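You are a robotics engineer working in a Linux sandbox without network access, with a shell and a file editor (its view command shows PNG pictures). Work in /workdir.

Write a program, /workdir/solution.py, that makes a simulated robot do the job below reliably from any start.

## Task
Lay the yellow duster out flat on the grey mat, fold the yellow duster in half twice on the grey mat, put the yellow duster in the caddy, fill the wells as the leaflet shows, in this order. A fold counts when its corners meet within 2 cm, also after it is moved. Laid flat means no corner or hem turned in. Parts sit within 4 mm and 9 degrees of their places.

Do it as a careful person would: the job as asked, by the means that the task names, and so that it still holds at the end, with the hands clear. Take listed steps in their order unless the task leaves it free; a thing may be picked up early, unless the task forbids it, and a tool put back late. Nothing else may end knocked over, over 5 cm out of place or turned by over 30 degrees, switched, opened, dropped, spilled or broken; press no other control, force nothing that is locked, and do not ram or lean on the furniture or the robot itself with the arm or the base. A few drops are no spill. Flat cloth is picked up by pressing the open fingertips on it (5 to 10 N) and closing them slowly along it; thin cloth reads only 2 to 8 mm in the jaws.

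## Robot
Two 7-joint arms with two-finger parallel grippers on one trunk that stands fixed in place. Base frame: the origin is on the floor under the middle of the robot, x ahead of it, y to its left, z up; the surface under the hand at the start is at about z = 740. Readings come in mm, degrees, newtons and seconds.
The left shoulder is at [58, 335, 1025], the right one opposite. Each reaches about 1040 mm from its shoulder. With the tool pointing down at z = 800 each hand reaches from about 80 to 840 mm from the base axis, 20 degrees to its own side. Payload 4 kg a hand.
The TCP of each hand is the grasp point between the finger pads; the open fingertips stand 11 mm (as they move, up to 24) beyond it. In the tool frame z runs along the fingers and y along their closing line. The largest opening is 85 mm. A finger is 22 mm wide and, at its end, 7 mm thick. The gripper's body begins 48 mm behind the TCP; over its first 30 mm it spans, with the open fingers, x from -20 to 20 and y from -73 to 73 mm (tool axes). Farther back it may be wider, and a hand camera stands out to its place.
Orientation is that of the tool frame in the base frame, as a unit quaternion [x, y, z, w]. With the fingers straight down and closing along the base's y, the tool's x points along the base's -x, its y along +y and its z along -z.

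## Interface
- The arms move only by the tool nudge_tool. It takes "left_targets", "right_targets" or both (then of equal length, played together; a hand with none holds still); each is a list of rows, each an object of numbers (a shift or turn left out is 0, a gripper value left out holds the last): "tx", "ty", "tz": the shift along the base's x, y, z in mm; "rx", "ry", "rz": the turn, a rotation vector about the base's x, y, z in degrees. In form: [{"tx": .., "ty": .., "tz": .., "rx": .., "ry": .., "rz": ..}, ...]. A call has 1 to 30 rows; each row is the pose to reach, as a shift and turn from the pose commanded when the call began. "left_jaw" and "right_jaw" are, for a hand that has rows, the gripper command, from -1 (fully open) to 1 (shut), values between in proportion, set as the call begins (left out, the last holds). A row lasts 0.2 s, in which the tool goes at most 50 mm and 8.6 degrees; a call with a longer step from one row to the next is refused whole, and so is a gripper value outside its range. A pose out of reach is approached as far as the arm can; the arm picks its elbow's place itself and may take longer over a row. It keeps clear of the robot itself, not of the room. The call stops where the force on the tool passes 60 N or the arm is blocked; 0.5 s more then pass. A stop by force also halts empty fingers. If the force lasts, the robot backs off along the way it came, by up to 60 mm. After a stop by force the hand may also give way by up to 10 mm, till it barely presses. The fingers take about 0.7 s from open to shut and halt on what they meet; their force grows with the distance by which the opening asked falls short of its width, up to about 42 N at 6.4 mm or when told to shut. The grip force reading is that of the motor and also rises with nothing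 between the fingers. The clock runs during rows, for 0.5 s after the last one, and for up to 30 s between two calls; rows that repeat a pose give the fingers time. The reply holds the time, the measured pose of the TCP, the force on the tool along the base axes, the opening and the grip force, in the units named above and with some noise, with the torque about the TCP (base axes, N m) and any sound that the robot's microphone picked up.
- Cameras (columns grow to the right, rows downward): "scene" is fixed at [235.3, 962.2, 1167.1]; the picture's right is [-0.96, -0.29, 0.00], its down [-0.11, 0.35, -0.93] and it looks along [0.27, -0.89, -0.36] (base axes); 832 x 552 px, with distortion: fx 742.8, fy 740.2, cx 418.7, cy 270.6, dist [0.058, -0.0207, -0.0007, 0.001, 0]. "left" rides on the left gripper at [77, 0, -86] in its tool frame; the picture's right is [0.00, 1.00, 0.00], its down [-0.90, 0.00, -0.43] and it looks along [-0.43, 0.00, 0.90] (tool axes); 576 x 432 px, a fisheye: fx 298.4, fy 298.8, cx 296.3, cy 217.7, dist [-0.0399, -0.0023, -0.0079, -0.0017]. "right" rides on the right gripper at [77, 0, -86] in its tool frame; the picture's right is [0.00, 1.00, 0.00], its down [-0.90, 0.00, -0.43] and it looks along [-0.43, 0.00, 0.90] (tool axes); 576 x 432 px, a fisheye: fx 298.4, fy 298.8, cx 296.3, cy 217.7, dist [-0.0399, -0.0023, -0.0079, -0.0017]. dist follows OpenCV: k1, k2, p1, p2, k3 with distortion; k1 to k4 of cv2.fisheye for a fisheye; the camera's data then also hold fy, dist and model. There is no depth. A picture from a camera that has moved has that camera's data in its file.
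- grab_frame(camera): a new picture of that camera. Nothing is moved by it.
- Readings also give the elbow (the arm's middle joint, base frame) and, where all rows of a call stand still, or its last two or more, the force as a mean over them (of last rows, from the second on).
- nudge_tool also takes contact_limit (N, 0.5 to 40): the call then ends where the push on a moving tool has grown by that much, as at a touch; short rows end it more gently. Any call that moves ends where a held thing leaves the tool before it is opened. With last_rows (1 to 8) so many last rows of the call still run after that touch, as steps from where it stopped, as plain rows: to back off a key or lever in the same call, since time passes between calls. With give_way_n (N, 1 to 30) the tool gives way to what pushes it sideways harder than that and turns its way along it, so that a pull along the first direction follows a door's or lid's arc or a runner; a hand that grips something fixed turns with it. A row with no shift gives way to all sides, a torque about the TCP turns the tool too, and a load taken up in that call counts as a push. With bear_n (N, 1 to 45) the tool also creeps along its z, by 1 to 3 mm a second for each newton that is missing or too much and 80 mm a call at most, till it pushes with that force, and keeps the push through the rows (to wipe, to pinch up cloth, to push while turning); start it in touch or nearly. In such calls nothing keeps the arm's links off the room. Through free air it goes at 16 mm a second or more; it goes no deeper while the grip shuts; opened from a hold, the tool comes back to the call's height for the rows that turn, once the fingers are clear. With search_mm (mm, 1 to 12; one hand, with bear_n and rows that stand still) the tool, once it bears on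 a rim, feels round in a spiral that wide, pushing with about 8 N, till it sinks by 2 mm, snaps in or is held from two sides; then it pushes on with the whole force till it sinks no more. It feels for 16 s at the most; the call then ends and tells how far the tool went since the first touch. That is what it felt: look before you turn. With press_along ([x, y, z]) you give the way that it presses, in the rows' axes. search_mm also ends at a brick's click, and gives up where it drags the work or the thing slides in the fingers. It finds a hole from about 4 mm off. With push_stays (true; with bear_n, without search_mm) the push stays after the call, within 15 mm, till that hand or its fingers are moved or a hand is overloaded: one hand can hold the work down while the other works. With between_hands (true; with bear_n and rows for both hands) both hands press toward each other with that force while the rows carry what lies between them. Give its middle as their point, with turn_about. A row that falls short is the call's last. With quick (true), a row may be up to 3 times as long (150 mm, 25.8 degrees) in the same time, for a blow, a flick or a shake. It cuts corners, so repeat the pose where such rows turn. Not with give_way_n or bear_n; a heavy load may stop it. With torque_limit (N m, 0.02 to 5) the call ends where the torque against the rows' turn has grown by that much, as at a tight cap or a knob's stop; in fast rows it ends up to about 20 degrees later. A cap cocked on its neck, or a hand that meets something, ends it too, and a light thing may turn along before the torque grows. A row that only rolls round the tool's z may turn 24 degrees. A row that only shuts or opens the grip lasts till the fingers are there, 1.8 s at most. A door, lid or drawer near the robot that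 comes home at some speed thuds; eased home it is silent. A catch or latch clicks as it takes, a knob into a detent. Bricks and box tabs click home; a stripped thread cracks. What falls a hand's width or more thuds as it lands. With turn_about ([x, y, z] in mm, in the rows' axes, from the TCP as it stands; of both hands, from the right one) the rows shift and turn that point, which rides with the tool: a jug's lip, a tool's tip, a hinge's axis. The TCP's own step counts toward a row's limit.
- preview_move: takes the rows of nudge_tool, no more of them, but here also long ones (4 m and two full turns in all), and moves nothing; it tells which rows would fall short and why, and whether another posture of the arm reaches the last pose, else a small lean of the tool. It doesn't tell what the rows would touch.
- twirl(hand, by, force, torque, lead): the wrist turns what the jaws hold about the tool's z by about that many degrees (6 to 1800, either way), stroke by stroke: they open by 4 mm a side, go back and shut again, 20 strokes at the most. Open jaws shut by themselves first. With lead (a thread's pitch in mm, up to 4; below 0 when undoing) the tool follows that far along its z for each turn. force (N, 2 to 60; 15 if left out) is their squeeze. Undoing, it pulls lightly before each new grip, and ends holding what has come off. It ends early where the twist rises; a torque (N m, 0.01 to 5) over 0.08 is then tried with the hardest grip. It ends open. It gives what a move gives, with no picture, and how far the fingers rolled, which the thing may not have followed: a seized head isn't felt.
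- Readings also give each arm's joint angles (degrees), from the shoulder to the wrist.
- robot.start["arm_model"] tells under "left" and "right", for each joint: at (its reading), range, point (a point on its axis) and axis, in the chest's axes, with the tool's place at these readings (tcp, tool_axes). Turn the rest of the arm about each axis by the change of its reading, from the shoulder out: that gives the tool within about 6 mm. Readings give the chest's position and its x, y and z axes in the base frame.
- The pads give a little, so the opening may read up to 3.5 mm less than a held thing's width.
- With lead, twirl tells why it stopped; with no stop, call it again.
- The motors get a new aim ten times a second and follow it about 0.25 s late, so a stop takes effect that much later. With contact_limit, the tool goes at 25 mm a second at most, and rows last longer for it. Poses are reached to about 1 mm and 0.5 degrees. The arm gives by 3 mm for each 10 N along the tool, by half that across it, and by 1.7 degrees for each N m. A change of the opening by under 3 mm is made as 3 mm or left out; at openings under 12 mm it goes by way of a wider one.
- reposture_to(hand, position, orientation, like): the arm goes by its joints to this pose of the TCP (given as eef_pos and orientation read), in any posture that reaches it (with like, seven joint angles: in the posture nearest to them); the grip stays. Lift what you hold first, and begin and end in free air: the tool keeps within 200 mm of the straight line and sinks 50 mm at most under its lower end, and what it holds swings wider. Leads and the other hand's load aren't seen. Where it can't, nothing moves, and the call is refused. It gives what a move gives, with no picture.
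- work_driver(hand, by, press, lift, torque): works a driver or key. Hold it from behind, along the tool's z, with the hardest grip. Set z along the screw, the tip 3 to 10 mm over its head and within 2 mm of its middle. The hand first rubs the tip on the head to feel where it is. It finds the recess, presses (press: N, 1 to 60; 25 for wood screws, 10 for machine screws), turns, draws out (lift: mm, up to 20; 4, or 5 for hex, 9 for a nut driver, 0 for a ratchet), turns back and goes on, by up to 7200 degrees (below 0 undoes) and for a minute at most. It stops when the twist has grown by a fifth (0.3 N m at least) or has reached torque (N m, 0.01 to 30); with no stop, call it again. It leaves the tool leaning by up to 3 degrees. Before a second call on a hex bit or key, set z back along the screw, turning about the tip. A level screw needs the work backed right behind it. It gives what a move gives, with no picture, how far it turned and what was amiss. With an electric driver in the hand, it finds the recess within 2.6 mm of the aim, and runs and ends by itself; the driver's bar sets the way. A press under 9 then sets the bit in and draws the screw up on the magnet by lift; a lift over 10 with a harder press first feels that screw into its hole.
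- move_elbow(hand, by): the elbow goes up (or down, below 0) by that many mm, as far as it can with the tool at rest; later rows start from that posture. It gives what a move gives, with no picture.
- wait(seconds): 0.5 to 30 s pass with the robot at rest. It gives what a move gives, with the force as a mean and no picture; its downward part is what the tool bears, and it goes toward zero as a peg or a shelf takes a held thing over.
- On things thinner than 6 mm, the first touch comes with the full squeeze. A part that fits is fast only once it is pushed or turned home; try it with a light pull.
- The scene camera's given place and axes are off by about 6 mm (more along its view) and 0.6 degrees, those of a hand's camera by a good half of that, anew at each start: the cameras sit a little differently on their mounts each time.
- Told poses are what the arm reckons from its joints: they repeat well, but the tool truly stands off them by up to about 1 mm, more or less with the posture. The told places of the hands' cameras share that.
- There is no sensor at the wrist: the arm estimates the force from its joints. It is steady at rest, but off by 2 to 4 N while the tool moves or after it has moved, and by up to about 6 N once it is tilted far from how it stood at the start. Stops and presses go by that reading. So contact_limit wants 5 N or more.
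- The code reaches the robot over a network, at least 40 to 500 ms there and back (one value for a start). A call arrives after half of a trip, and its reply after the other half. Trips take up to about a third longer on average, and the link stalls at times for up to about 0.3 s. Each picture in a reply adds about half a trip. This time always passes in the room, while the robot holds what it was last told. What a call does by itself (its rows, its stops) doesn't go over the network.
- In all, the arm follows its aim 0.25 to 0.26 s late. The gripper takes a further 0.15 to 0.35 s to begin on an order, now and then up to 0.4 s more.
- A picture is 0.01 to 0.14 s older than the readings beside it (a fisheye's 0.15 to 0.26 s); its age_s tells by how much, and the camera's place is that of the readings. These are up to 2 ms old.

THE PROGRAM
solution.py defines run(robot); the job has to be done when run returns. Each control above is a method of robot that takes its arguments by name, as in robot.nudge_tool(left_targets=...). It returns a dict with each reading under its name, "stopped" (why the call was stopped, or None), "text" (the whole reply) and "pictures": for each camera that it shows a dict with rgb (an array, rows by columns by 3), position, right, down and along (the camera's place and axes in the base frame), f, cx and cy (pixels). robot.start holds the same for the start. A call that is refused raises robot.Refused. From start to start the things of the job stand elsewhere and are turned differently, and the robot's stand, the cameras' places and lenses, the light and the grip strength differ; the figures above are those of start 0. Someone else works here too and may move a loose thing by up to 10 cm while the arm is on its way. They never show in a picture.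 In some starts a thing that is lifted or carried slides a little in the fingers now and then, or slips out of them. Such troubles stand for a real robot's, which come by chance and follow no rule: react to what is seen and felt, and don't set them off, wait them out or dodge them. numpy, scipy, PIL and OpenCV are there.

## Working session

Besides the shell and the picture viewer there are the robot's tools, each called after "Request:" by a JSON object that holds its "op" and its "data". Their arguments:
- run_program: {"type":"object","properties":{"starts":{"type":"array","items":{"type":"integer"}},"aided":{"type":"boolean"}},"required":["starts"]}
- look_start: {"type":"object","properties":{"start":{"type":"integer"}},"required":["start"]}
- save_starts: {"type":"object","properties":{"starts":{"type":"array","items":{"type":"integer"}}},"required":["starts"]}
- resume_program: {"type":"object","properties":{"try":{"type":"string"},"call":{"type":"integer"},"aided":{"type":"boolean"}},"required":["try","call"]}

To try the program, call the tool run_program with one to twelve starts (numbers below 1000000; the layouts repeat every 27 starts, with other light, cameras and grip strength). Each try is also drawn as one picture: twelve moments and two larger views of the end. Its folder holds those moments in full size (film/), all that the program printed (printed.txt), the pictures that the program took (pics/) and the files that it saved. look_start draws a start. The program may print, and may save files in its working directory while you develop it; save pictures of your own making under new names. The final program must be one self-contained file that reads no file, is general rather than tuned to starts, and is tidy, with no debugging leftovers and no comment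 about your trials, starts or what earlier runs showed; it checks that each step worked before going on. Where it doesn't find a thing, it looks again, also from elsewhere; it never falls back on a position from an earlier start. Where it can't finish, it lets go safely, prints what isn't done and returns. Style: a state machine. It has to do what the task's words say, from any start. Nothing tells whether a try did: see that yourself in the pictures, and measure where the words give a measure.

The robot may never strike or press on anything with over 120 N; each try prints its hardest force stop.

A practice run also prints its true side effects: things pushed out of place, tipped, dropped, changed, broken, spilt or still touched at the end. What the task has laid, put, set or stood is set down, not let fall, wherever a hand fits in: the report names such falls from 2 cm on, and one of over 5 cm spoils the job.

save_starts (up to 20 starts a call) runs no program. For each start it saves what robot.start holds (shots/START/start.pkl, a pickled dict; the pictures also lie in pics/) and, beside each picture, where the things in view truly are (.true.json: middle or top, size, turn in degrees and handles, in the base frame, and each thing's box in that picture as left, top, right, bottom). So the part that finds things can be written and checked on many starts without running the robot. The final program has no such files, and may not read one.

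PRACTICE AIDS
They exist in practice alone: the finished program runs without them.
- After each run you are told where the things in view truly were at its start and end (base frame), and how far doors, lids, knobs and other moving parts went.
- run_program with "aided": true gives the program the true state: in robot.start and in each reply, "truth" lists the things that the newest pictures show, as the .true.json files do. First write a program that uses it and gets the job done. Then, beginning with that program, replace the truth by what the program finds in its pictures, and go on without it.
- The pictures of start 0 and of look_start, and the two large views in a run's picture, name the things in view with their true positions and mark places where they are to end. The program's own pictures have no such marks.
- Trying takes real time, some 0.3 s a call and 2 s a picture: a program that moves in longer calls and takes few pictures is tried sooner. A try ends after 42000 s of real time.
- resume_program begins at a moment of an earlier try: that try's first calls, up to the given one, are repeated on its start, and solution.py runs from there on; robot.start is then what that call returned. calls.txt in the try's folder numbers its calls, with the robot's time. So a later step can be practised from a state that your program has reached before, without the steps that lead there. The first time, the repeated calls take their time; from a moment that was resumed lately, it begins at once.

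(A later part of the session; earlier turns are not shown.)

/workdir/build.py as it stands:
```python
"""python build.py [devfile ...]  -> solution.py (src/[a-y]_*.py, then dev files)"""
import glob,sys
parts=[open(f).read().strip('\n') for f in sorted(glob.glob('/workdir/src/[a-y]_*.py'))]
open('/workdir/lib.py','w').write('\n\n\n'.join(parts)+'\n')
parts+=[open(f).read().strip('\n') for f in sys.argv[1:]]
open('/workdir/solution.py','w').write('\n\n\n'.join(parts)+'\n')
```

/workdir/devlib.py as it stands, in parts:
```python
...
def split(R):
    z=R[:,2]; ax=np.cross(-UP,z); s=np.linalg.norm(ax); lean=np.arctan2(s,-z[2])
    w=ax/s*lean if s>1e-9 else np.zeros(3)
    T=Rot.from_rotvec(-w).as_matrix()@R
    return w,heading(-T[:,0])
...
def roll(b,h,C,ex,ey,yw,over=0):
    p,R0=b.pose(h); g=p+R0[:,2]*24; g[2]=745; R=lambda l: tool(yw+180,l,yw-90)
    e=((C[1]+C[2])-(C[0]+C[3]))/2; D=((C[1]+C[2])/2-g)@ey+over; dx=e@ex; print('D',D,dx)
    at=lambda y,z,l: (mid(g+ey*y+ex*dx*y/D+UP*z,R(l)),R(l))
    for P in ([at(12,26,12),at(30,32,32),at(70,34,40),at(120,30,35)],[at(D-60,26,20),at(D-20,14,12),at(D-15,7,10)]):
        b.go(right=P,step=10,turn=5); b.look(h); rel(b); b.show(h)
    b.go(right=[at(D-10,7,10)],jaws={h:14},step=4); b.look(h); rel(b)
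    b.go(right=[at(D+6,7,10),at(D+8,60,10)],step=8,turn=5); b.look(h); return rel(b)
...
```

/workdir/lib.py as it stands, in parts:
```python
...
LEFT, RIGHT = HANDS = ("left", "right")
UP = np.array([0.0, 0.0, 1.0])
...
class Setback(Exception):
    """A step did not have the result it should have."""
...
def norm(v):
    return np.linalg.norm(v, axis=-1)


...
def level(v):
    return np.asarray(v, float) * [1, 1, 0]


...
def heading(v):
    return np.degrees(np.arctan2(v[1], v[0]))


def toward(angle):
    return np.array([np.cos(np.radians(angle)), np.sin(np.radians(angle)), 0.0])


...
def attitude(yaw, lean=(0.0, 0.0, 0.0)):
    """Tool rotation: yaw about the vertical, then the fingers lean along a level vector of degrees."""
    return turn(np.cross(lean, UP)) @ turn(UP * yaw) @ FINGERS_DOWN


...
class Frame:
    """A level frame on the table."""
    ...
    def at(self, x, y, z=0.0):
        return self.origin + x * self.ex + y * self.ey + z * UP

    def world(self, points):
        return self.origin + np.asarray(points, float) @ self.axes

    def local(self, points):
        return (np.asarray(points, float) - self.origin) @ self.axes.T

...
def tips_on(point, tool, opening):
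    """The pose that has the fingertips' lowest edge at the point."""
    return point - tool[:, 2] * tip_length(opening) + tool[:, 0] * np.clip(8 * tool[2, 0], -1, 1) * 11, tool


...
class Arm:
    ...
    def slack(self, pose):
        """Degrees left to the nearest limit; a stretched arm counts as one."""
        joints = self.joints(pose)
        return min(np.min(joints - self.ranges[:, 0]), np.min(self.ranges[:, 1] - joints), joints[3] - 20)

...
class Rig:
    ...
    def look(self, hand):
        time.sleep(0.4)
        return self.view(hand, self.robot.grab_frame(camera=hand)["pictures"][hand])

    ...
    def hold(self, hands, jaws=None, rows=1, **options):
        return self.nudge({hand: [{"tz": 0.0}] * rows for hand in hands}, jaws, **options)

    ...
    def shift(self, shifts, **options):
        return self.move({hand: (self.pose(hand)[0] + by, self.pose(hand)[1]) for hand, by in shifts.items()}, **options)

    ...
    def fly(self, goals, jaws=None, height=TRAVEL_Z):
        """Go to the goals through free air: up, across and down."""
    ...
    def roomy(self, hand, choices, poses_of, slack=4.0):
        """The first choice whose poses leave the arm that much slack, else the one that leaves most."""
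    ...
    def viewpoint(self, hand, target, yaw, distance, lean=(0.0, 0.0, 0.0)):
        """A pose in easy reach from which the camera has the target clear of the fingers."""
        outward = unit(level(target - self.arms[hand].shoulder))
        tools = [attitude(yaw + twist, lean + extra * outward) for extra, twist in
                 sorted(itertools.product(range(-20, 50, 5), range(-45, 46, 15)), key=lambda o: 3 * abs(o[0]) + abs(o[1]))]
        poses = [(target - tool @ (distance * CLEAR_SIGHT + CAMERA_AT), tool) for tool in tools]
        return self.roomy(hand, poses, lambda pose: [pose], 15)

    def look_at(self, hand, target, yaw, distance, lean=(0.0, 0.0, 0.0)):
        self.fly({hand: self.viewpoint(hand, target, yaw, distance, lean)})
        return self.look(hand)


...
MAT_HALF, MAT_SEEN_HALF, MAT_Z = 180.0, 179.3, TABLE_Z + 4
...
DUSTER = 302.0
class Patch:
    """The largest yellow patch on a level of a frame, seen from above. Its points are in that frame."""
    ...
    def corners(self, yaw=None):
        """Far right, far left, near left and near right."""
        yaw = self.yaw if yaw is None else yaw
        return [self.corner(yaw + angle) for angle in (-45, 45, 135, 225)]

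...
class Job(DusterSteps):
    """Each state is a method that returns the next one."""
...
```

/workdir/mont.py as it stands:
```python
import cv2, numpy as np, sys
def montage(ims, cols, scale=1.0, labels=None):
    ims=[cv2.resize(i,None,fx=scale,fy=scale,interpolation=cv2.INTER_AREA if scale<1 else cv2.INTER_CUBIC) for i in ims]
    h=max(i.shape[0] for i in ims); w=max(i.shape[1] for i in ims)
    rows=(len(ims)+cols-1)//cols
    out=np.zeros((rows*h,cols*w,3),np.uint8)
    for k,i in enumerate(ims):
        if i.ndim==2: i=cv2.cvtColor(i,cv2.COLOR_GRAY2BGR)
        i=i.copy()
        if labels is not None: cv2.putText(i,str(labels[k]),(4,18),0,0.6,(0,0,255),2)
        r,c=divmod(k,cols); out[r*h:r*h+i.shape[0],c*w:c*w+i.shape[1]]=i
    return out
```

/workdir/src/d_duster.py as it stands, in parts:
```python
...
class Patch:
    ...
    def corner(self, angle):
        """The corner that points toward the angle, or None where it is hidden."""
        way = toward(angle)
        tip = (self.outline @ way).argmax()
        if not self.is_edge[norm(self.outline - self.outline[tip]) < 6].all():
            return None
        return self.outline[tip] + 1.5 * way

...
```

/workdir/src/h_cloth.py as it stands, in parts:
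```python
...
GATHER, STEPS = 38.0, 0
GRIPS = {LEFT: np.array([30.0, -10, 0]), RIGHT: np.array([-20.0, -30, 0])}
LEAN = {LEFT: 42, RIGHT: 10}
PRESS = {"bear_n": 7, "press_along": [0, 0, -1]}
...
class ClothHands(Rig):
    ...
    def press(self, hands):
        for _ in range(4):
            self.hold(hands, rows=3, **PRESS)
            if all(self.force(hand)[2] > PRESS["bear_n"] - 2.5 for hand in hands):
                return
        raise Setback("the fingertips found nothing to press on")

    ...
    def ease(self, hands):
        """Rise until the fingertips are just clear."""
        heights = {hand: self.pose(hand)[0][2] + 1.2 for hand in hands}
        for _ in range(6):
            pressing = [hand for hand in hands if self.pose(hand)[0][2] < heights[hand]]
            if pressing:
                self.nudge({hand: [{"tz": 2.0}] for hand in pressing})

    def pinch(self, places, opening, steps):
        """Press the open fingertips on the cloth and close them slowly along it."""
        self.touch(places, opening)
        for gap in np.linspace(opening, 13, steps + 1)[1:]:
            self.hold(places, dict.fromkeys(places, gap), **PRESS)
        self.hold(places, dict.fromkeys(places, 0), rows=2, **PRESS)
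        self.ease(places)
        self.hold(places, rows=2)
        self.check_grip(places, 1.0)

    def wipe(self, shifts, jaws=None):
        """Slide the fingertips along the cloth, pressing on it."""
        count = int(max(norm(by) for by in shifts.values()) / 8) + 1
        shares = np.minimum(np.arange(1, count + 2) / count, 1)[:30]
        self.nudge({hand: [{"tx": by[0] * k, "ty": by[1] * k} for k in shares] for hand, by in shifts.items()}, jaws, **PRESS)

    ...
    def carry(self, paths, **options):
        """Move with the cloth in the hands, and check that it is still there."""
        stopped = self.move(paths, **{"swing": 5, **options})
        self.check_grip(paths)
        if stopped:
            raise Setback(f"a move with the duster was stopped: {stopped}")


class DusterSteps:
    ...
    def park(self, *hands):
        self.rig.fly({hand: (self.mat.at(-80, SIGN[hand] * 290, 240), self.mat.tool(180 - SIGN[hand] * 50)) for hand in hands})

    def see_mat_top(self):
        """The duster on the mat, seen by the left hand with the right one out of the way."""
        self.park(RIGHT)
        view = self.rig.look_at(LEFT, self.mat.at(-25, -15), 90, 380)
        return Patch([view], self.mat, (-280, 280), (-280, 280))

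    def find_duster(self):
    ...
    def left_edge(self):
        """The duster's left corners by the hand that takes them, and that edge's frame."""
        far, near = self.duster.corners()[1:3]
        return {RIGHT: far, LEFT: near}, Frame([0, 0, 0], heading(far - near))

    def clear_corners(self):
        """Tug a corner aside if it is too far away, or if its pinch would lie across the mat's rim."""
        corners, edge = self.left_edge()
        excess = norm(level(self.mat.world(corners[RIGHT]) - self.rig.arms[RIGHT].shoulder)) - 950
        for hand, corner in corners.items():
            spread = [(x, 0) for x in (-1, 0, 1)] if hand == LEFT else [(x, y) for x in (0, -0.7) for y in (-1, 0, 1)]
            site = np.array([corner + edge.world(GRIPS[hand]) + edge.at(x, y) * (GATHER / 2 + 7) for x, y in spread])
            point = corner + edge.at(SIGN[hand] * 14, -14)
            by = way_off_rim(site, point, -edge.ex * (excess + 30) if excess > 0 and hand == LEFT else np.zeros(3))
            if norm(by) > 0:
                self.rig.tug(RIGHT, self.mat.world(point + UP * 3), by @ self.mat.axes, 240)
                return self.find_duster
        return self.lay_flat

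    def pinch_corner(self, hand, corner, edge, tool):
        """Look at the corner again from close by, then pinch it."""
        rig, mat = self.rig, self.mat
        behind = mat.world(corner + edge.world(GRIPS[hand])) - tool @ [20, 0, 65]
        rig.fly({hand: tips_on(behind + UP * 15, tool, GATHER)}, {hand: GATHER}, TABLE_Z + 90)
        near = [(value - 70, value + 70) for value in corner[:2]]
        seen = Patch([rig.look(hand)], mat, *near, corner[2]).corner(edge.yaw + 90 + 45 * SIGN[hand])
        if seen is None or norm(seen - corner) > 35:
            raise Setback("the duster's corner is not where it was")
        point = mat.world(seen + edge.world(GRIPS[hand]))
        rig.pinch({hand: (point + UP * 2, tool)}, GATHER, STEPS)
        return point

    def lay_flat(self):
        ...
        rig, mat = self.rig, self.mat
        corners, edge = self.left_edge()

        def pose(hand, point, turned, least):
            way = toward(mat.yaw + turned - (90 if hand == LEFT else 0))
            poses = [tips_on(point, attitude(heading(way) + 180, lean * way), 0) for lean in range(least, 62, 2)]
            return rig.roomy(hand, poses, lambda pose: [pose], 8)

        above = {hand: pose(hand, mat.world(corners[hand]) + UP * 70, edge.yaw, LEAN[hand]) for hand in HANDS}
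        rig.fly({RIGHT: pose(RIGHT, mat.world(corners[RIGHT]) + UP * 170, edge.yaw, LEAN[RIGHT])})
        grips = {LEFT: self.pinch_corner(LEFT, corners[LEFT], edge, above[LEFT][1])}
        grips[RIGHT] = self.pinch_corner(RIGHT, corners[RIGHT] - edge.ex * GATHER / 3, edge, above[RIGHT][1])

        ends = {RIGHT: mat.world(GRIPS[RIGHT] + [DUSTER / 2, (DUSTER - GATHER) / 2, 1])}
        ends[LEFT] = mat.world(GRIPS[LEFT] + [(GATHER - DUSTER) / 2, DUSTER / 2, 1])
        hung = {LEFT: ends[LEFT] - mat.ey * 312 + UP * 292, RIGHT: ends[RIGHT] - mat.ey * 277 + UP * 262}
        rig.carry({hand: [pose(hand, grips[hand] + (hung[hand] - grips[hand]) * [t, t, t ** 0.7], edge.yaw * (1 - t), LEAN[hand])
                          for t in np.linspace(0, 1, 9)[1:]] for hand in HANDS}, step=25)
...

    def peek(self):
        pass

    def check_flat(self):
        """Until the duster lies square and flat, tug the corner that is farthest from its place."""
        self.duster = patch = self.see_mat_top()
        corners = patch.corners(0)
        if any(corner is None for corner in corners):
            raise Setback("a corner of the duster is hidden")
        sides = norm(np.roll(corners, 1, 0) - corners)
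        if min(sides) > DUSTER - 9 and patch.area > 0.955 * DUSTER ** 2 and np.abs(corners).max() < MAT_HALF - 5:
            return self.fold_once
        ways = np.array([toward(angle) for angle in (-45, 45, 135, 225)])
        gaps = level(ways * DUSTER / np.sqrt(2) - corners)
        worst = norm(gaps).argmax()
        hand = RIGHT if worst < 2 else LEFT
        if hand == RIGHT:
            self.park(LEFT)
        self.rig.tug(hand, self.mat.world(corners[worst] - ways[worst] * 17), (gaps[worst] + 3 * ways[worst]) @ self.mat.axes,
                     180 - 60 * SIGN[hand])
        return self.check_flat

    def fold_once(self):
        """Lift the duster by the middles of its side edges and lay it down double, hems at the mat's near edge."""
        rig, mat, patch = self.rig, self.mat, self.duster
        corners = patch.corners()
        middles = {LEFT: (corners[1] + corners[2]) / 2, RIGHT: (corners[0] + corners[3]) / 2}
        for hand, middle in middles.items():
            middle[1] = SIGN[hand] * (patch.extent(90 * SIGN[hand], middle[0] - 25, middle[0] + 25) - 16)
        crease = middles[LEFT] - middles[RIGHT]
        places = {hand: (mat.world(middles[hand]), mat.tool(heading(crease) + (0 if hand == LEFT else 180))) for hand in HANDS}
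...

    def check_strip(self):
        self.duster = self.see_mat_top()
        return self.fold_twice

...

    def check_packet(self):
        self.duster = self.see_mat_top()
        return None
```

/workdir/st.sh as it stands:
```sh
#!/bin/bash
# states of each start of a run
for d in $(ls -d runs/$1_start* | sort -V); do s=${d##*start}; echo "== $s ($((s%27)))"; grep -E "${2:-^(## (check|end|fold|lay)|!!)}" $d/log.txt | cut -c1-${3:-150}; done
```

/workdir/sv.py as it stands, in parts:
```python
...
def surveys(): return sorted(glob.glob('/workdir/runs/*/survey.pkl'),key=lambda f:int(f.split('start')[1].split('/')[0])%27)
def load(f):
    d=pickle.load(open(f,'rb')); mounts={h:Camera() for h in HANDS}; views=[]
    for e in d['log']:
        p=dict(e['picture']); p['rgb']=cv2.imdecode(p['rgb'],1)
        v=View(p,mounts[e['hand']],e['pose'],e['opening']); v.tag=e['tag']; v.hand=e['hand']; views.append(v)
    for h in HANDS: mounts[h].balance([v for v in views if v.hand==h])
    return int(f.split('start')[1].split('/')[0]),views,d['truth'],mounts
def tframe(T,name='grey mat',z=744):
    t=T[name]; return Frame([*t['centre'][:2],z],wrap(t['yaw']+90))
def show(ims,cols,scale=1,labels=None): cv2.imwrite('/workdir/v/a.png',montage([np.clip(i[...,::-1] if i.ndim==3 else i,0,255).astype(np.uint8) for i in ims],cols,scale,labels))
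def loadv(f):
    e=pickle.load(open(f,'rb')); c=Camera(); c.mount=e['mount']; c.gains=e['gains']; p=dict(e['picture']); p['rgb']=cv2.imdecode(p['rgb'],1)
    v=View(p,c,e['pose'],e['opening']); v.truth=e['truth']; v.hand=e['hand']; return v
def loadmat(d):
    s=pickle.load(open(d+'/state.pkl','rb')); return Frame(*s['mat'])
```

View /workdir/v/a.png

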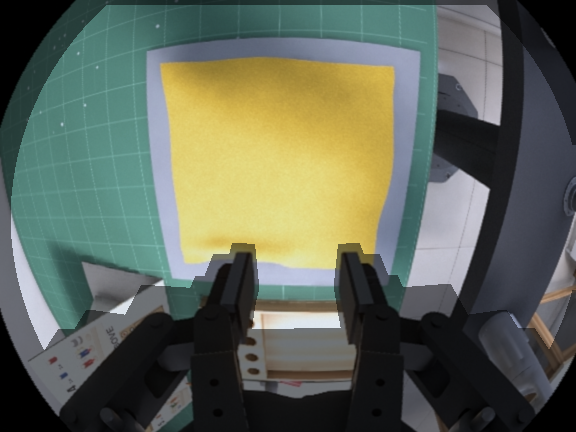

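```bash
cd /workdir; python - <<'E'
p='src/h_cloth.py'; s=open(p).read()
s=s.replace('''    def see_mat_top(self):
        """The duster on the mat, seen by the left hand with the right one out of the way."""
        self.park(RIGHT)
        view = self.rig.look_at(LEFT, self.mat.at(-25, -15), 90, 380)
        return Patch([view], self.mat, (-280, 280), (-280, 280))
''','''    def see_mat_top(self, x, y):
        """The duster on the mat, seen by the left hand with the right one out of the way."""
        self.park(RIGHT)
        self.rig.fly({LEFT: self.rig.viewpoint(LEFT, self.mat.at(x, y), 90, 380)}, {LEFT: 4})
        return Patch([self.rig.look(LEFT)], self.mat, (-280, 280), (-280, 280))
''')
s=s.replace("self.duster = patch = self.see_mat_top()","self.duster = patch = self.see_mat_top(-10, 25)")
s=s.replace('''    def check_strip(self):
        self.duster = self.see_mat_top()''','''    def check_strip(self):
        self.duster = self.see_mat_top(-90, 0)''')
s=s.replace('''    def check_packet(self):
        self.duster = self.see_mat_top()''','''    def check_packet(self):
        self.duster = self.see_mat_top(-90, 50)''')
s=s.replace('''        corners, edge = self.left_edge()
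        excess = norm(level(self.mat.world(corners[RIGHT]) - self.rig.arms[RIGHT].shoulder)) - 950
''','''        corners, edge = self.left_edge()

        def in_reach(pull):
            return all(self.rig.arms[hand].slack(self.corner_pose(hand, self.mat.world(
                corner + edge.world(GRIPS[hand]) - edge.ex * pull), edge.yaw)) > 4 for hand, corner in corners.items())

        pull = 0 if in_reach(0) else next((pull + 25 for pull in range(10, 200, 10) if in_reach(pull)), 0)
''')
s=s.replace("-edge.ex * (excess + 30) if excess > 0 and hand == LEFT else np.zeros(3))","-edge.ex * pull * (hand == LEFT))")
s=s.replace("return {RIGHT: far, LEFT: near}, Frame([0, 0, 0], heading(far - near))",'''return {LEFT: near, RIGHT: far}, Frame([0, 0, 0], heading(far - near))

    def corner_pose(self, hand, point, turned):
        """The pose at a corner, the left edge being turned so far; the hand leans as little as its reach allows."""
        way = toward(self.mat.yaw + turned - (90 if hand == LEFT else 0))
        poses = [tips_on(point, attitude(heading(way) + 180, lean * way), 0) for lean in range(*LEANS[hand], 2)]
        return self.rig.roomy(hand, poses, lambda pose: [pose], 8)''')
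s=s.replace('''        corners, edge = self.left_edge()

        def pose(hand, point, turned, least):
            way = toward(mat.yaw + turned - (90 if hand == LEFT else 0))
            poses = [tips_on(point, attitude(heading(way) + 180, lean * way), 0) for lean in range(least, 62, 2)]
            return rig.roomy(hand, poses, lambda pose: [pose], 8)

''','''        corners, edge = self.left_edge()
''')
s=s.replace("rig, mat = self.rig, self.mat\n        corners, edge = self.left_edge()\n        above","rig, mat, pose = self.rig, self.mat, self.corner_pose\n        corners, edge = self.left_edge()\n        above")
s=s.replace(", LEAN[hand])",")").replace(", LEAN[RIGHT])",")")
s=s.replace("LEAN = {LEFT: 42, RIGHT: 10}","LEANS = {LEFT: (42, 52), RIGHT: (10, 40)}")
s=s.replace("mat.world(corners[hand]) + UP * 70, edge.yaw)","mat.world(corners[hand] + edge.world(GRIPS[hand])) + UP * 30, edge.yaw)")
s=s.replace('''[{"tz": 2.0}]''','''[{"tz": 3.0}]''')
s=s.replace('''        self.ease(places)
        self.hold(places, rows=2)
''','''        self.ease(places)
''')
open(p,'w').write(s)
E
cat > dev/flat.py <<'E'
Job.check_packet.__wrapped__
E
python build.py dev/log.py; python - <<'E'
from sv import *
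import types
start=pickle.load(open('shots/0/start.pkl','rb'))
class R: pass
r=R(); r.start=start
for f in surveys():
    d=pickle.load(open(f,'rb')); T=d['truth']; s=int(f.split('start')[1].split('/')[0])
    j=Job(r); j.mat=tframe(T); C=j.mat.local(T['yellow duster']['own_corners'])
    j.duster=types.SimpleNamespace(corners=lambda:list(C))
    out=[]
    j.rig.tug=lambda h,p,by,yaw: out.append(by[:2].round())
    j.clear_corners()
    if out: print(s%27,out,end='; ')
E
```

```text
0 [array([ -0., -18.])]; 2 [array([-21.,  12.])]; 4 [array([-68.,  -2.])]; 7 [array([ -6., -10.])]; 10 [array([12.,  1.])]; 15 [array([-18.,   0.])]; 24 [array([-1., 30.])]; 25 [array([30., -1.])]; 
```

Request:
{"op": "run_program", "data": {"starts": [85,96,100], "aided": true}}

```text
start 85: the program ran to its end; ended at 287 s after 142 calls; force stops 0; side effects: none; picture: runs/072_start85/film.png
truly, at the start (base frame, mm): yellow duster middle [841.0, -373.0, 740.0], its own corners [[994.0, -533.0, 741.0], [1001.0, -231.0, 742.0], [698.0, -218.0, 741.0], [691.0, -520.0, 741.0]], 100% lying open; grey mat top [635.0, -36.0, 744.0], turned -90.0 degrees; caddy top [581.0, 270.0, 746.0], turned -90.0 degrees; caddy middle [630.0, 270.0, 755.0], turned -90.0 degrees; silver paint bottle middle [824.0, 425.0, 755.0], turned 91.0 degrees; gold paint bottle middle [724.0, 511.0, 783.0], turned 77.0 degrees; black paint bottle middle [653.0, 533.0, 783.0], turned -126.0 degrees; white glue bottle middle [486.0, 496.0, 792.0], turned 146.0 degrees; red paint dauber middle [534.0, 386.0, 770.0], turned 103.0 degrees; blue paint dauber middle [526.0, 446.0, 776.0], turned 13.0 degrees; green paint dauber middle [452.0, 444.0, 751.0], turned -96.0 degrees; orange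 paint dauber middle [694.0, 387.0, 770.0], turned 22.0 degrees; grey mat middle [635.0, -36.0, 742.0], turned -90.0 degrees
truly, at the end (base frame, mm): yellow duster middle [632.0, -25.0, 745.0], its own corners [[785.0, -179.0, 745.0], [787.0, 120.0, 745.0], [494.0, 115.0, 753.0], [486.0, -177.0, 745.0]], 100% lying open; grey mat top [635.0, -36.0, 744.0], turned -90.0 degrees; caddy top [581.0, 270.0, 746.0], turned -90.0 degrees; caddy middle [630.0, 270.0, 755.0], turned -90.0 degrees; silver paint bottle middle [824.0, 425.0, 755.0], turned 91.0 degrees; gold paint bottle middle [724.0, 511.0, 783.0], turned 77.0 degrees; black paint bottle middle [653.0, 533.0, 783.0], turned -126.0 degrees; white glue bottle middle [486.0, 496.0, 792.0], turned 146.0 degrees; red paint dauber middle [534.0, 386.0, 770.0], turned 103.0 degrees; blue paint dauber middle [526.0, 446.0, 776.0], turned 13.0 degrees; green paint dauber middle [452.0, 444.0, 751.0], turned -96.0 degrees; orange paint dauber middle [694.0, 387.0, 770.0], turned 22.0 degrees; grey mat middle [635.0, -36.0, 742.0], turned -90.0 degrees; caddy leaflet middle [950.0, 232.0, 873.0], turned -93.0 degrees; bottle board middle [630.0, 470.0, 743.0], turned -90.0 degrees

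start 96: the program ran to its end; ended at 302 s after 141 calls; force stops 0; side effects: none; picture: runs/072_start96/film.png
truly, at the start (base frame, mm): yellow duster middle [539.0, -368.0, 741.0], its own corners [[748.0, -438.0, 741.0], [611.0, -168.0, 745.0], [339.0, -302.0, 741.0], [476.0, -543.0, 709.0]], 100% lying open; grey mat top [432.0, -71.0, 744.0], turned -90.0 degrees; caddy top [392.0, 263.0, 746.0], turned -91.0 degrees; caddy middle [441.0, 262.0, 755.0], turned -91.0 degrees; silver paint bottle middle [409.0, 580.0, 755.0], turned -2.0 degrees; gold paint bottle middle [552.0, 576.0, 755.0], turned -5.0 degrees; black paint bottle middle [471.0, 589.0, 755.0], turned 178.0 degrees; white glue bottle middle [524.0, 471.0, 792.0], turned -59.0 degrees; red paint dauber middle [610.0, 406.0, 751.0], turned 89.0 degrees; blue paint dauber middle [447.0, 476.0, 776.0], turned -124.0 degrees; green paint dauber middle [341.0, 441.0, 776.0], turned 83.0 degrees; orange paint dauber middle [302.0, 582.0, 751.0], turned -178.0 degrees; grey mat middle [432.0, -71.0, 742.0], turned -90.0 degrees; bottle board middle [430.0, 470.0, 743.0], turned -90.0 degrees; caddy leaflet middle [761.0, 240.0, 873.0], turned -87.0 degrees
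truly, at the end (base frame, mm): yellow duster middle [429.0, -71.0, 745.0], its own corners [[585.0, -224.0, 745.0], [583.0, 76.0, 748.0], [281.0, 78.0, 745.0], [282.0, -223.0, 745.0]], 100% lying open; grey mat top [432.0, -71.0, 744.0], turned -90.0 degrees; caddy top [392.0, 263.0, 746.0], turned -91.0 degrees; caddy middle [441.0, 262.0, 755.0], turned -91.0 degrees; silver paint bottle middle [409.0, 580.0, 755.0], turned -2.0 degrees; gold paint bottle middle [552.0, 576.0, 755.0], turned -5.0 degrees; black paint bottle middle [471.0, 589.0, 755.0], turned 178.0 degrees; white glue bottle middle [524.0, 471.0, 792.0], turned -59.0 degrees; red paint dauber middle [610.0, 406.0, 751.0], turned 89.0 degrees; blue paint dauber middle [447.0, 476.0, 776.0], turned -124.0 degrees; green paint dauber middle [341.0, 441.0, 776.0], turned 83.0 degrees; orange paint dauber middle [302.0, 582.0, 751.0], turned -178.0 degrees; grey mat middle [432.0, -71.0, 742.0], turned -90.0 degrees

start 100: the program ran to its end; ended at 279 s after 156 calls; force stops 0; side effects: none; picture: runs/072_start100/film.png
truly, at the start (base frame, mm): yellow duster middle [697.0, -361.0, 740.0], its own corners [[893.0, -461.0, 741.0], [796.0, -174.0, 742.0], [508.0, -271.0, 741.0], [620.0, -462.0, 753.0]], 99% lying open; grey mat top [545.0, -10.0, 744.0], turned -91.0 degrees; caddy top [478.0, 308.0, 746.0], turned -91.0 degrees; caddy middle [527.0, 307.0, 755.0], turned -91.0 degrees; silver paint bottle middle [575.0, 460.0, 783.0], turned -141.0 degrees; gold paint bottle middle [688.0, 628.0, 755.0], turned -18.0 degrees; black paint bottle middle [490.0, 525.0, 783.0], turned 73.0 degrees; white glue bottle middle [737.0, 480.0, 757.0], turned 93.0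 degrees; red paint dauber middle [538.0, 433.0, 751.0], turned 64.0 degrees; blue paint dauber middle [425.0, 527.0, 776.0], turned -22.0 degrees; green paint dauber middle [632.0, 546.0, 776.0], turned -180.0 degrees; orange paint dauber middle [345.0, 501.0, 751.0], turned -89.0 degrees; grey mat middle [545.0, -10.0, 742.0], turned -91.0 degrees; bottle board middle [530.0, 520.0, 743.0], turned -90.0 degrees; caddy leaflet middle [866.0, 366.0, 873.0], turned -96.0 degrees
truly, at the end (base frame, mm): yellow duster middle [542.0, -9.0, 745.0], its own corners [[695.0, -166.0, 745.0], [696.0, 132.0, 756.0], [397.0, 143.0, 745.0], [393.0, -158.0, 745.0]], 100% lying open; grey mat top [544.0, -10.0, 744.0], turned -91.0 degrees; caddy top [478.0, 308.0, 746.0], turned -91.0 degrees; caddy middle [527.0, 307.0, 755.0], turned -91.0 degrees; silver paint bottle middle [575.0, 460.0, 783.0], turned -141.0 degrees; gold paint bottle middle [688.0, 628.0, 755.0], turned -18.0 degrees; black paint bottle middle [490.0, 525.0, 783.0], turned 73.0 degrees; white glue bottle middle [737.0, 480.0, 757.0], turned 93.0 degrees; red paint dauber middle [538.0, 433.0, 751.0], turned 64.0 degrees; blue paint dauber middle [425.0, 527.0, 776.0], turned -22.0 degrees; green paint dauber middle [632.0, 546.0, 776.0], turned -180.0 degrees; orange paint dauber middle [345.0, 501.0, 751.0], turned -89.0 degrees; grey mat middle [544.0, -10.0, 742.0], turned -91.0 degrees; bottle board middle [530.0, 520.0, 743.0], turned -90.0 degrees
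```

```bash
cd /workdir; bash st.sh 072 '^(## (check|end|fold|lay|clear)|!!)'
```

```text
== 85 (4)
## clear_corners 13 [[358, -497, -3], [365, -195, -2], [62, -182, -3], [55, -484, -3]] top -1 open 1.00
## clear_corners 23 [[333, -457, -3], [289, -160, -2], [-7, -191, -3], [32, -490, -3]] top 7 open 1.00
## lay_flat 23 [[333, -457, -3], [289, -160, -2], [-7, -191, -3], [32, -490, -3]] top 7 open 1.00
## check_flat 50 [[162, -161, 1], [148, 140, 2], [-118, 138, 1], [-138, -145, 1]] top 29 open 0.92
## check_flat 59 [[145, -125, 1], [105, 170, 1], [-165, 138, 1], [-145, -137, 1]] top 28 open 0.89
## check_flat 69 [[146, -135, 1], [152, 155, 2], [-147, 150, 1], [-156, -125, 1]] top 27 open 0.95
## check_flat 78 [[150, -139, 1], [135, 158, 2], [-149, 134, 1], [-152, -151, 1]] top 27 open 0.95
## check_flat 86 [[144, -134, 1], [119, 165, 2], [-157, 136, 2], [-158, -138, 1]] top 24 open 0.93
## check_flat 96 [[144, -139, 1], [149, 157, 1], [-144, 145, 9], [-158, -129, 1]] top 27 open 0.95
## check_flat 105 [[147, -141, 1], [136, 158, 1], [-146, 137, 1], [-153, -149, 1]] top 26 open 0.96
## check_flat 113 [[143, -134, 1], [117, 165, 1], [-154, 138, 2], [-158, -138, 1]] top 26 open 0.93
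## check_flat 123 [[144, -140, 1], [152, 157, 1], [-139, 151, 11], [-157, -130, 1]] top 22 open 0.97
## check_flat 132 [[148, -141, 1], [138, 157, 1], [-148, 142, 3], [-152, -150, 1]] top 14 open 1.00
## end 142 [[149, -143, 1], [151, 156, 1], [-142, 151, 9], [-150, -141, 1]] top 13 open 1.00
== 96 (15)
## clear_corners 13 [[318, -364, -3], [180, -95, 1], [-92, -230, -3], [47, -470, -35]] top 2 open 1.00
## clear_corners 21 [[321, -342, -3], [163, -85, 2], [-96, -232, -3], [57, -473, -32]] top 3 open 1.00
## lay_flat 21 [[321, -342, -3], [163, -85, 2], [-96, -232, -3], [57, -473, -32]] top 3 open 1.00
## check_flat 47 [[159, -155, 1], [136, 135, 1], [-147, 148, 1], [-144, -153, 1]] top 20 open 0.98
## check_flat 57 [[181, -123, 1], [132, 170, 1], [-149, 149, 1], [-121, -149, 1]] top 18 open 1.00
## check_flat 67 [[160, -148, 1], [148, 153, 4], [-147, 149, 1], [-122, -149, 1]] top 16 open 0.98
## check_flat 76 [[155, -155, 1], [147, 145, 7], [-148, 147, 1], [-148, -154, 1]] top 7 open 1.00
## check_flat 85 [[154, -155, 1], [147, 145, 7], [-151, 150, 1], [-148, -151, 1]] top 7 open 1.00
## check_flat 95 [[155, -153, 1], [151, 148, 4], [-150, 150, 1], [-148, -151, 1]] top 4 open 1.00
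## check_flat 105 [[157, -150, 1], [152, 150, 4], [-149, 150, 1], [-146, -150, 1]] top 4 open 1.00
## check_flat 114 [[153, -153, 1], [151, 147, 4], [-150, 150, 1], [-150, -151, 1]] top 5 open 1.00
## check_flat 122 [[153, -153, 1], [150, 147, 4], [-152, 150, 1], [-150, -151, 1]] top 4 open 1.00
## check_flat 132 [[156, -150, 1], [152, 151, 4], [-150, 151, 1], [-148, -150, 1]] top 4 open 1.00
## end 141 [[154, -151, 1], [150, 149, 4], [-152, 149, 1], [-149, -152, 1]] top 5 open 1.00
== 100 (19)
## clear_corners 13 [[360, -442, -3], [256, -158, -2], [-30, -261, -3], [87, -450, 9]] top 9 open 0.99
## lay_flat 13 [[360, -442, -3], [256, -158, -2], [-30, -261, -3], [87, -450, 9]] top 9 open 0.99
## check_flat 40 [[158, -157, 1], [135, 119, 1], [-146, 146, 1], [-144, -149, 1]] top 25 open 0.96
## check_flat 50 [[173, -138, 1], [129, 125, 1], [-143, 149, 1], [-128, -146, 1]] top 22 open 0.94
## check_flat 60 [[159, -152, 1], [131, 125, 4], [-143, 149, 1], [-128, -146, 1]] top 22 open 0.94
## check_flat 70 [[184, -121, 1], [126, 143, 1], [-142, 150, 1], [-117, -145, 1]] top 27 open 0.95
## check_flat 80 [[154, -154, 1], [136, 131, 16], [-141, 151, 1], [-117, -145, 1]] top 24 open 0.91
## check_flat 89 [[155, -159, 1], [131, 118, 25], [-145, 146, 1], [-146, -156, 1]] top 25 open 0.98
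## check_flat 99 [[168, -141, 1], [140, 157, 10], [-147, 146, 1], [-133, -155, 1]] top 15 open 1.00
## check_flat 109 [[157, -153, 1], [145, 143, 15], [-147, 146, 1], [-133, -155, 1]] top 15 open 0.99
## check_flat 118 [[155, -156, 1], [145, 140, 15], [-147, 147, 1], [-146, -154, 1]] top 15 open 1.00
## check_flat 127 [[154, -156, 1], [145, 141, 15], [-149, 150, 1], [-148, -151, 1]] top 15 open 1.00
## check_flat 138 [[156, -151, 1], [150, 147, 13], [-148, 150, 1], [-146, -150, 1]] top 13 open 1.00
## check_flat 147 [[155, -153, 1], [149, 146, 12], [-149, 149, 1], [-147, -152, 1]] top 12 open 1.00
## end 156 [[155, -152, 1], [148, 146, 12], [-151, 150, 1], [-148, -151, 1]] top 12 open 1.00
```

```bash
cd /workdir; python - <<'E'
from sv import *
ims=[];lab=[]
for s,picks in ((85,(0,1,4)),(96,(0,3,9)),(100,(0,5,11))):
    d='runs/072_start%d'%s; m=loadmat(d)
    fs=[f for f in sorted(glob.glob(d+'/view*l.pkl')) if loadv(f).opening<10]
    for k in picks:
        v=loadv(fs[k]); p=Patch([v],m,(-280,280),(-280,280)); C=np.array(p.corners(0)); T=m.local(v.truth['yellow duster']['own_corners'])
        print(s,k,'err',(C-T)[:,:2].round().astype(int).tolist(),'sides',norm(np.roll(C,1,0)-C).round(),'area %.3f'%(p.area/302**2))
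        ims.append(v.rgb[20:300,120:460]); lab.append('%d %d'%(s,k))
show(ims,3,1.3,lab)
E
```

```text
85 0 err [[-2, 0], [1, -3], [13, 8], [2, 0]] sides [297. 298. 254. 293.] area 0.841
85 1 err [[0, 0], [1, -4], [8, 15], [1, 2]] sides [289. 294. 263. 288.] area 0.813
85 4 err [[-2, 0], [1, -4], [9, 12], [1, 1]] sides [299. 296. 268. 285.] area 0.839
96 0 err [[-1, 1], [17, -16], [2, -1], [0, 0]] sides [302. 273. 299. 299.] area 0.916
96 3 err [[-1, 1], [2, 1], [2, -1], [0, 1]] sides [302. 300. 295. 298.] area 0.936
96 9 err [[-2, 1], [-1, 0], [2, -1], [0, 1]] sides [302. 300. 299. 298.] area 0.939
100 0 err [[-3, 2], [16, -2], [1, -1], [-1, 2]] sides [299. 272. 297. 292.] area 0.874
100 5 err [[-3, 2], [25, 3], [1, -2], [0, 2]] sides [298. 277. 301. 298.] area 0.900
100 11 err [[-2, 4], [3, 3], [3, 0], [-1, 3]] sides [301. 298. 298. 298.] area 0.930
```

View /workdir/v/a.png

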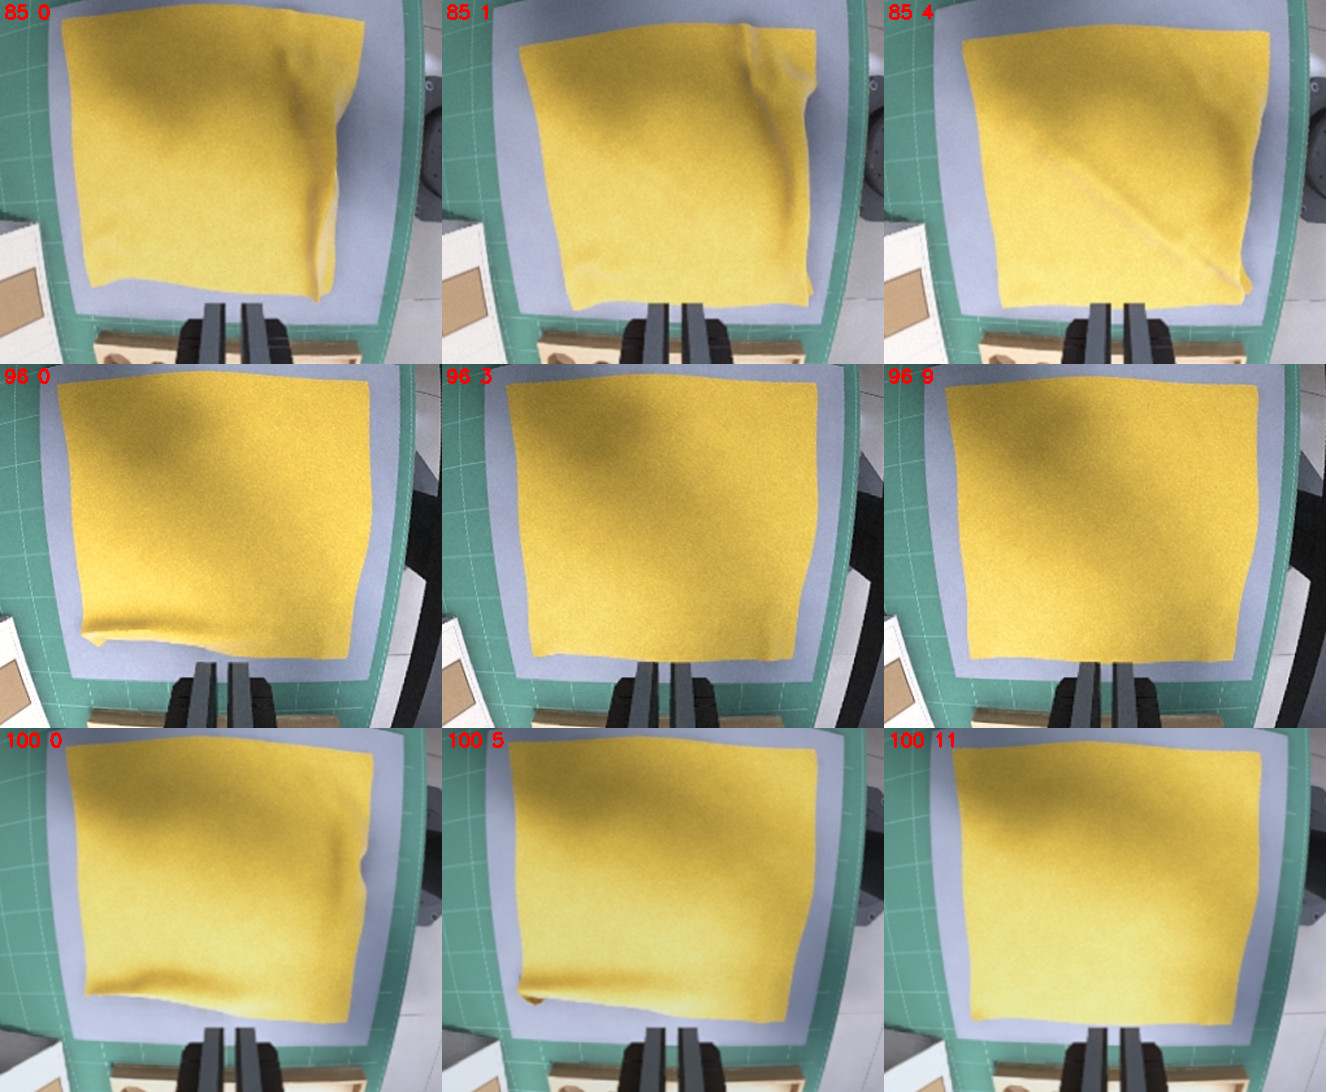

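```bash
cd /workdir; cat >> src/d_duster.py <<'E'

    def hollows(self, corners):
        """For the side after each corner, how far the outline falls back behind the line to the next corner."""
        depths = []
        for first, second in zip(corners, np.roll(corners, -1, 0)):
            x, y, _ = Frame(first, heading(second - first)).local(self.edge).T
            beside = (x > 20) & (x < norm(second - first) - 20) & (y < np.minimum(x, norm(second - first) - x))
            depths.append(np.percentile(y[beside], 95) if beside.any() else 0.0)
        return np.array(depths)
E
python build.py dev/log.py; python - <<'E'
from sv import *
for s in (85,96,100):
    d='runs/072_start%d'%s; m=loadmat(d)
    fs=[f for f in sorted(glob.glob(d+'/view*l.pkl')) if loadv(f).opening<10]
    for k,f in enumerate(fs):
        if k in (2,4,6,7,10): continue
        v=loadv(f); p=Patch([v],m,(-280,280),(-280,280)); C=np.array(p.corners(0)); t=v.truth['yellow duster']
        print(s,k,'sides',norm(np.roll(C,-1,0)-C).round(),'hollow',p.hollows(C).round(),'area %.3f'%(p.area/302**2),'open',t['lies_open'],'top',t['top_z']-744)
E
```

```text
85 0 sides [298. 254. 293. 297.] hollow [ 7. 15. 16.  2.] area 0.841 open 0.92 top 29.0
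85 1 sides [294. 263. 288. 289.] hollow [ 8. 13. 16.  2.] area 0.813 open 0.89 top 28.0
85 3 sides [293. 271. 297. 299.] hollow [10.  4.  8.  6.] area 0.863 open 0.95 top 27.0
85 5 sides [292. 290. 276. 300.] hollow [12.  3. 21.  4.] area 0.853 open 0.95 top 27.0
85 8 sides [293. 289. 283. 298.] hollow [12.  2. 23.  7.] area 0.865 open 0.97 top 22.0
85 9 sides [296. 284. 290. 298.] hollow [9. 3. 5. 7.] area 0.900 open 1.0 top 14.0
96 0 sides [273. 299. 299. 302.] hollow [12.  5.  1.  6.] area 0.916 open 0.98 top 20.0
96 1 sides [290. 284. 298. 301.] hollow [ 7. 13. -1.  7.] area 0.906 open 1.0 top 18.0
96 3 sides [300. 295. 298. 302.] hollow [11.  6.  2.  8.] area 0.936 open 1.0 top 7.0
96 5 sides [300. 301. 297. 302.] hollow [11.  4.  2.  7.] area 0.942 open 1.0 top 4.0
96 8 sides [300. 300. 299. 301.] hollow [10.  4.  2.  7.] area 0.939 open 1.0 top 4.0
96 9 sides [300. 299. 298. 302.] hollow [11.  5.  1.  7.] area 0.939 open 1.0 top 4.0
100 0 sides [272. 297. 292. 299.] hollow [11. 10.  7.  3.] area 0.874 open 0.96 top 25.0
100 1 sides [263. 293. 292. 299.] hollow [10. 11. -0.  5.] area 0.874 open 0.94 top 22.0
100 3 sides [267. 290. 292. 302.] hollow [11. 22. -0.  5.] area 0.870 open 0.95 top 27.0
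100 5 sides [277. 301. 298. 298.] hollow [11. 12.  1. 10.] area 0.900 open 0.98 top 25.0
100 8 sides [300. 296. 296. 299.] hollow [10. 16.  2.  8.] area 0.915 open 1.0 top 15.0
100 9 sides [299. 295. 298. 299.] hollow [10. 21.  1.  8.] area 0.912 open 1.0 top 15.0
100 11 sides [298. 298. 298. 301.] hollow [12.  7.  1.  7.] area 0.930 open 1.0 top 12.0
```

```bash
cd /workdir; python - <<'E'
p='src/h_cloth.py'; s=open(p).read()
a=s.index("        rig.carry({hand: [pose(hand, point, 0) for point in ("); b=s.index("    def peek(")
s=s[:a]+'''        outward = {LEFT: -mat.ex, RIGHT: mat.ey}
        rig.carry({hand: [pose(hand, point, 0) for point in (
            hung[hand] + mat.ey * 20 - UP * 30, ends[hand] - mat.ey * 50 + UP * 45, ends[hand] - mat.ey * 4 + UP * 20)]
            for hand in HANDS}, step=20)
        self.peek()
        rig.carry({hand: [pose(hand, ends[hand] - mat.ey * 4 - outward[hand] * back + UP * z, 0) for back, z in ((0, 14), (18, 5), (24, 1))]
                   for hand in HANDS}, step=5)
        self.peek()
        rig.press(HANDS)
        rig.wipe({hand: outward[hand] * GATHER / 2 for hand in HANDS}, dict.fromkeys(HANDS, GATHER + 3))
        self.peek()
        rig.wipe({hand: outward[hand] * 26 + mat.ey * 4 for hand in HANDS})
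        rig.shift(dict.fromkeys(HANDS, UP * 50))
        return self.check_flat

'''+s[b:]
a=s.index("        sides = norm(np.roll(corners, 1, 0) - corners)"); b=s.index("    def fold_once(")
s=s[:a]+'''        sides = norm(np.roll(corners, -1, 0) - corners)
        print(sides.round(), patch.hollows(corners).round())
        if min(sides) > DUSTER - 11 and max(patch.hollows(corners)) < 15 and np.abs(corners).max() < MAT_HALF - 5:
            return self.fold_once
        raise Setback("not flat")

'''+s[b:]
open(p,'w').write(s)
E
python build.py dev/log.py
```

```text
(no output)
```

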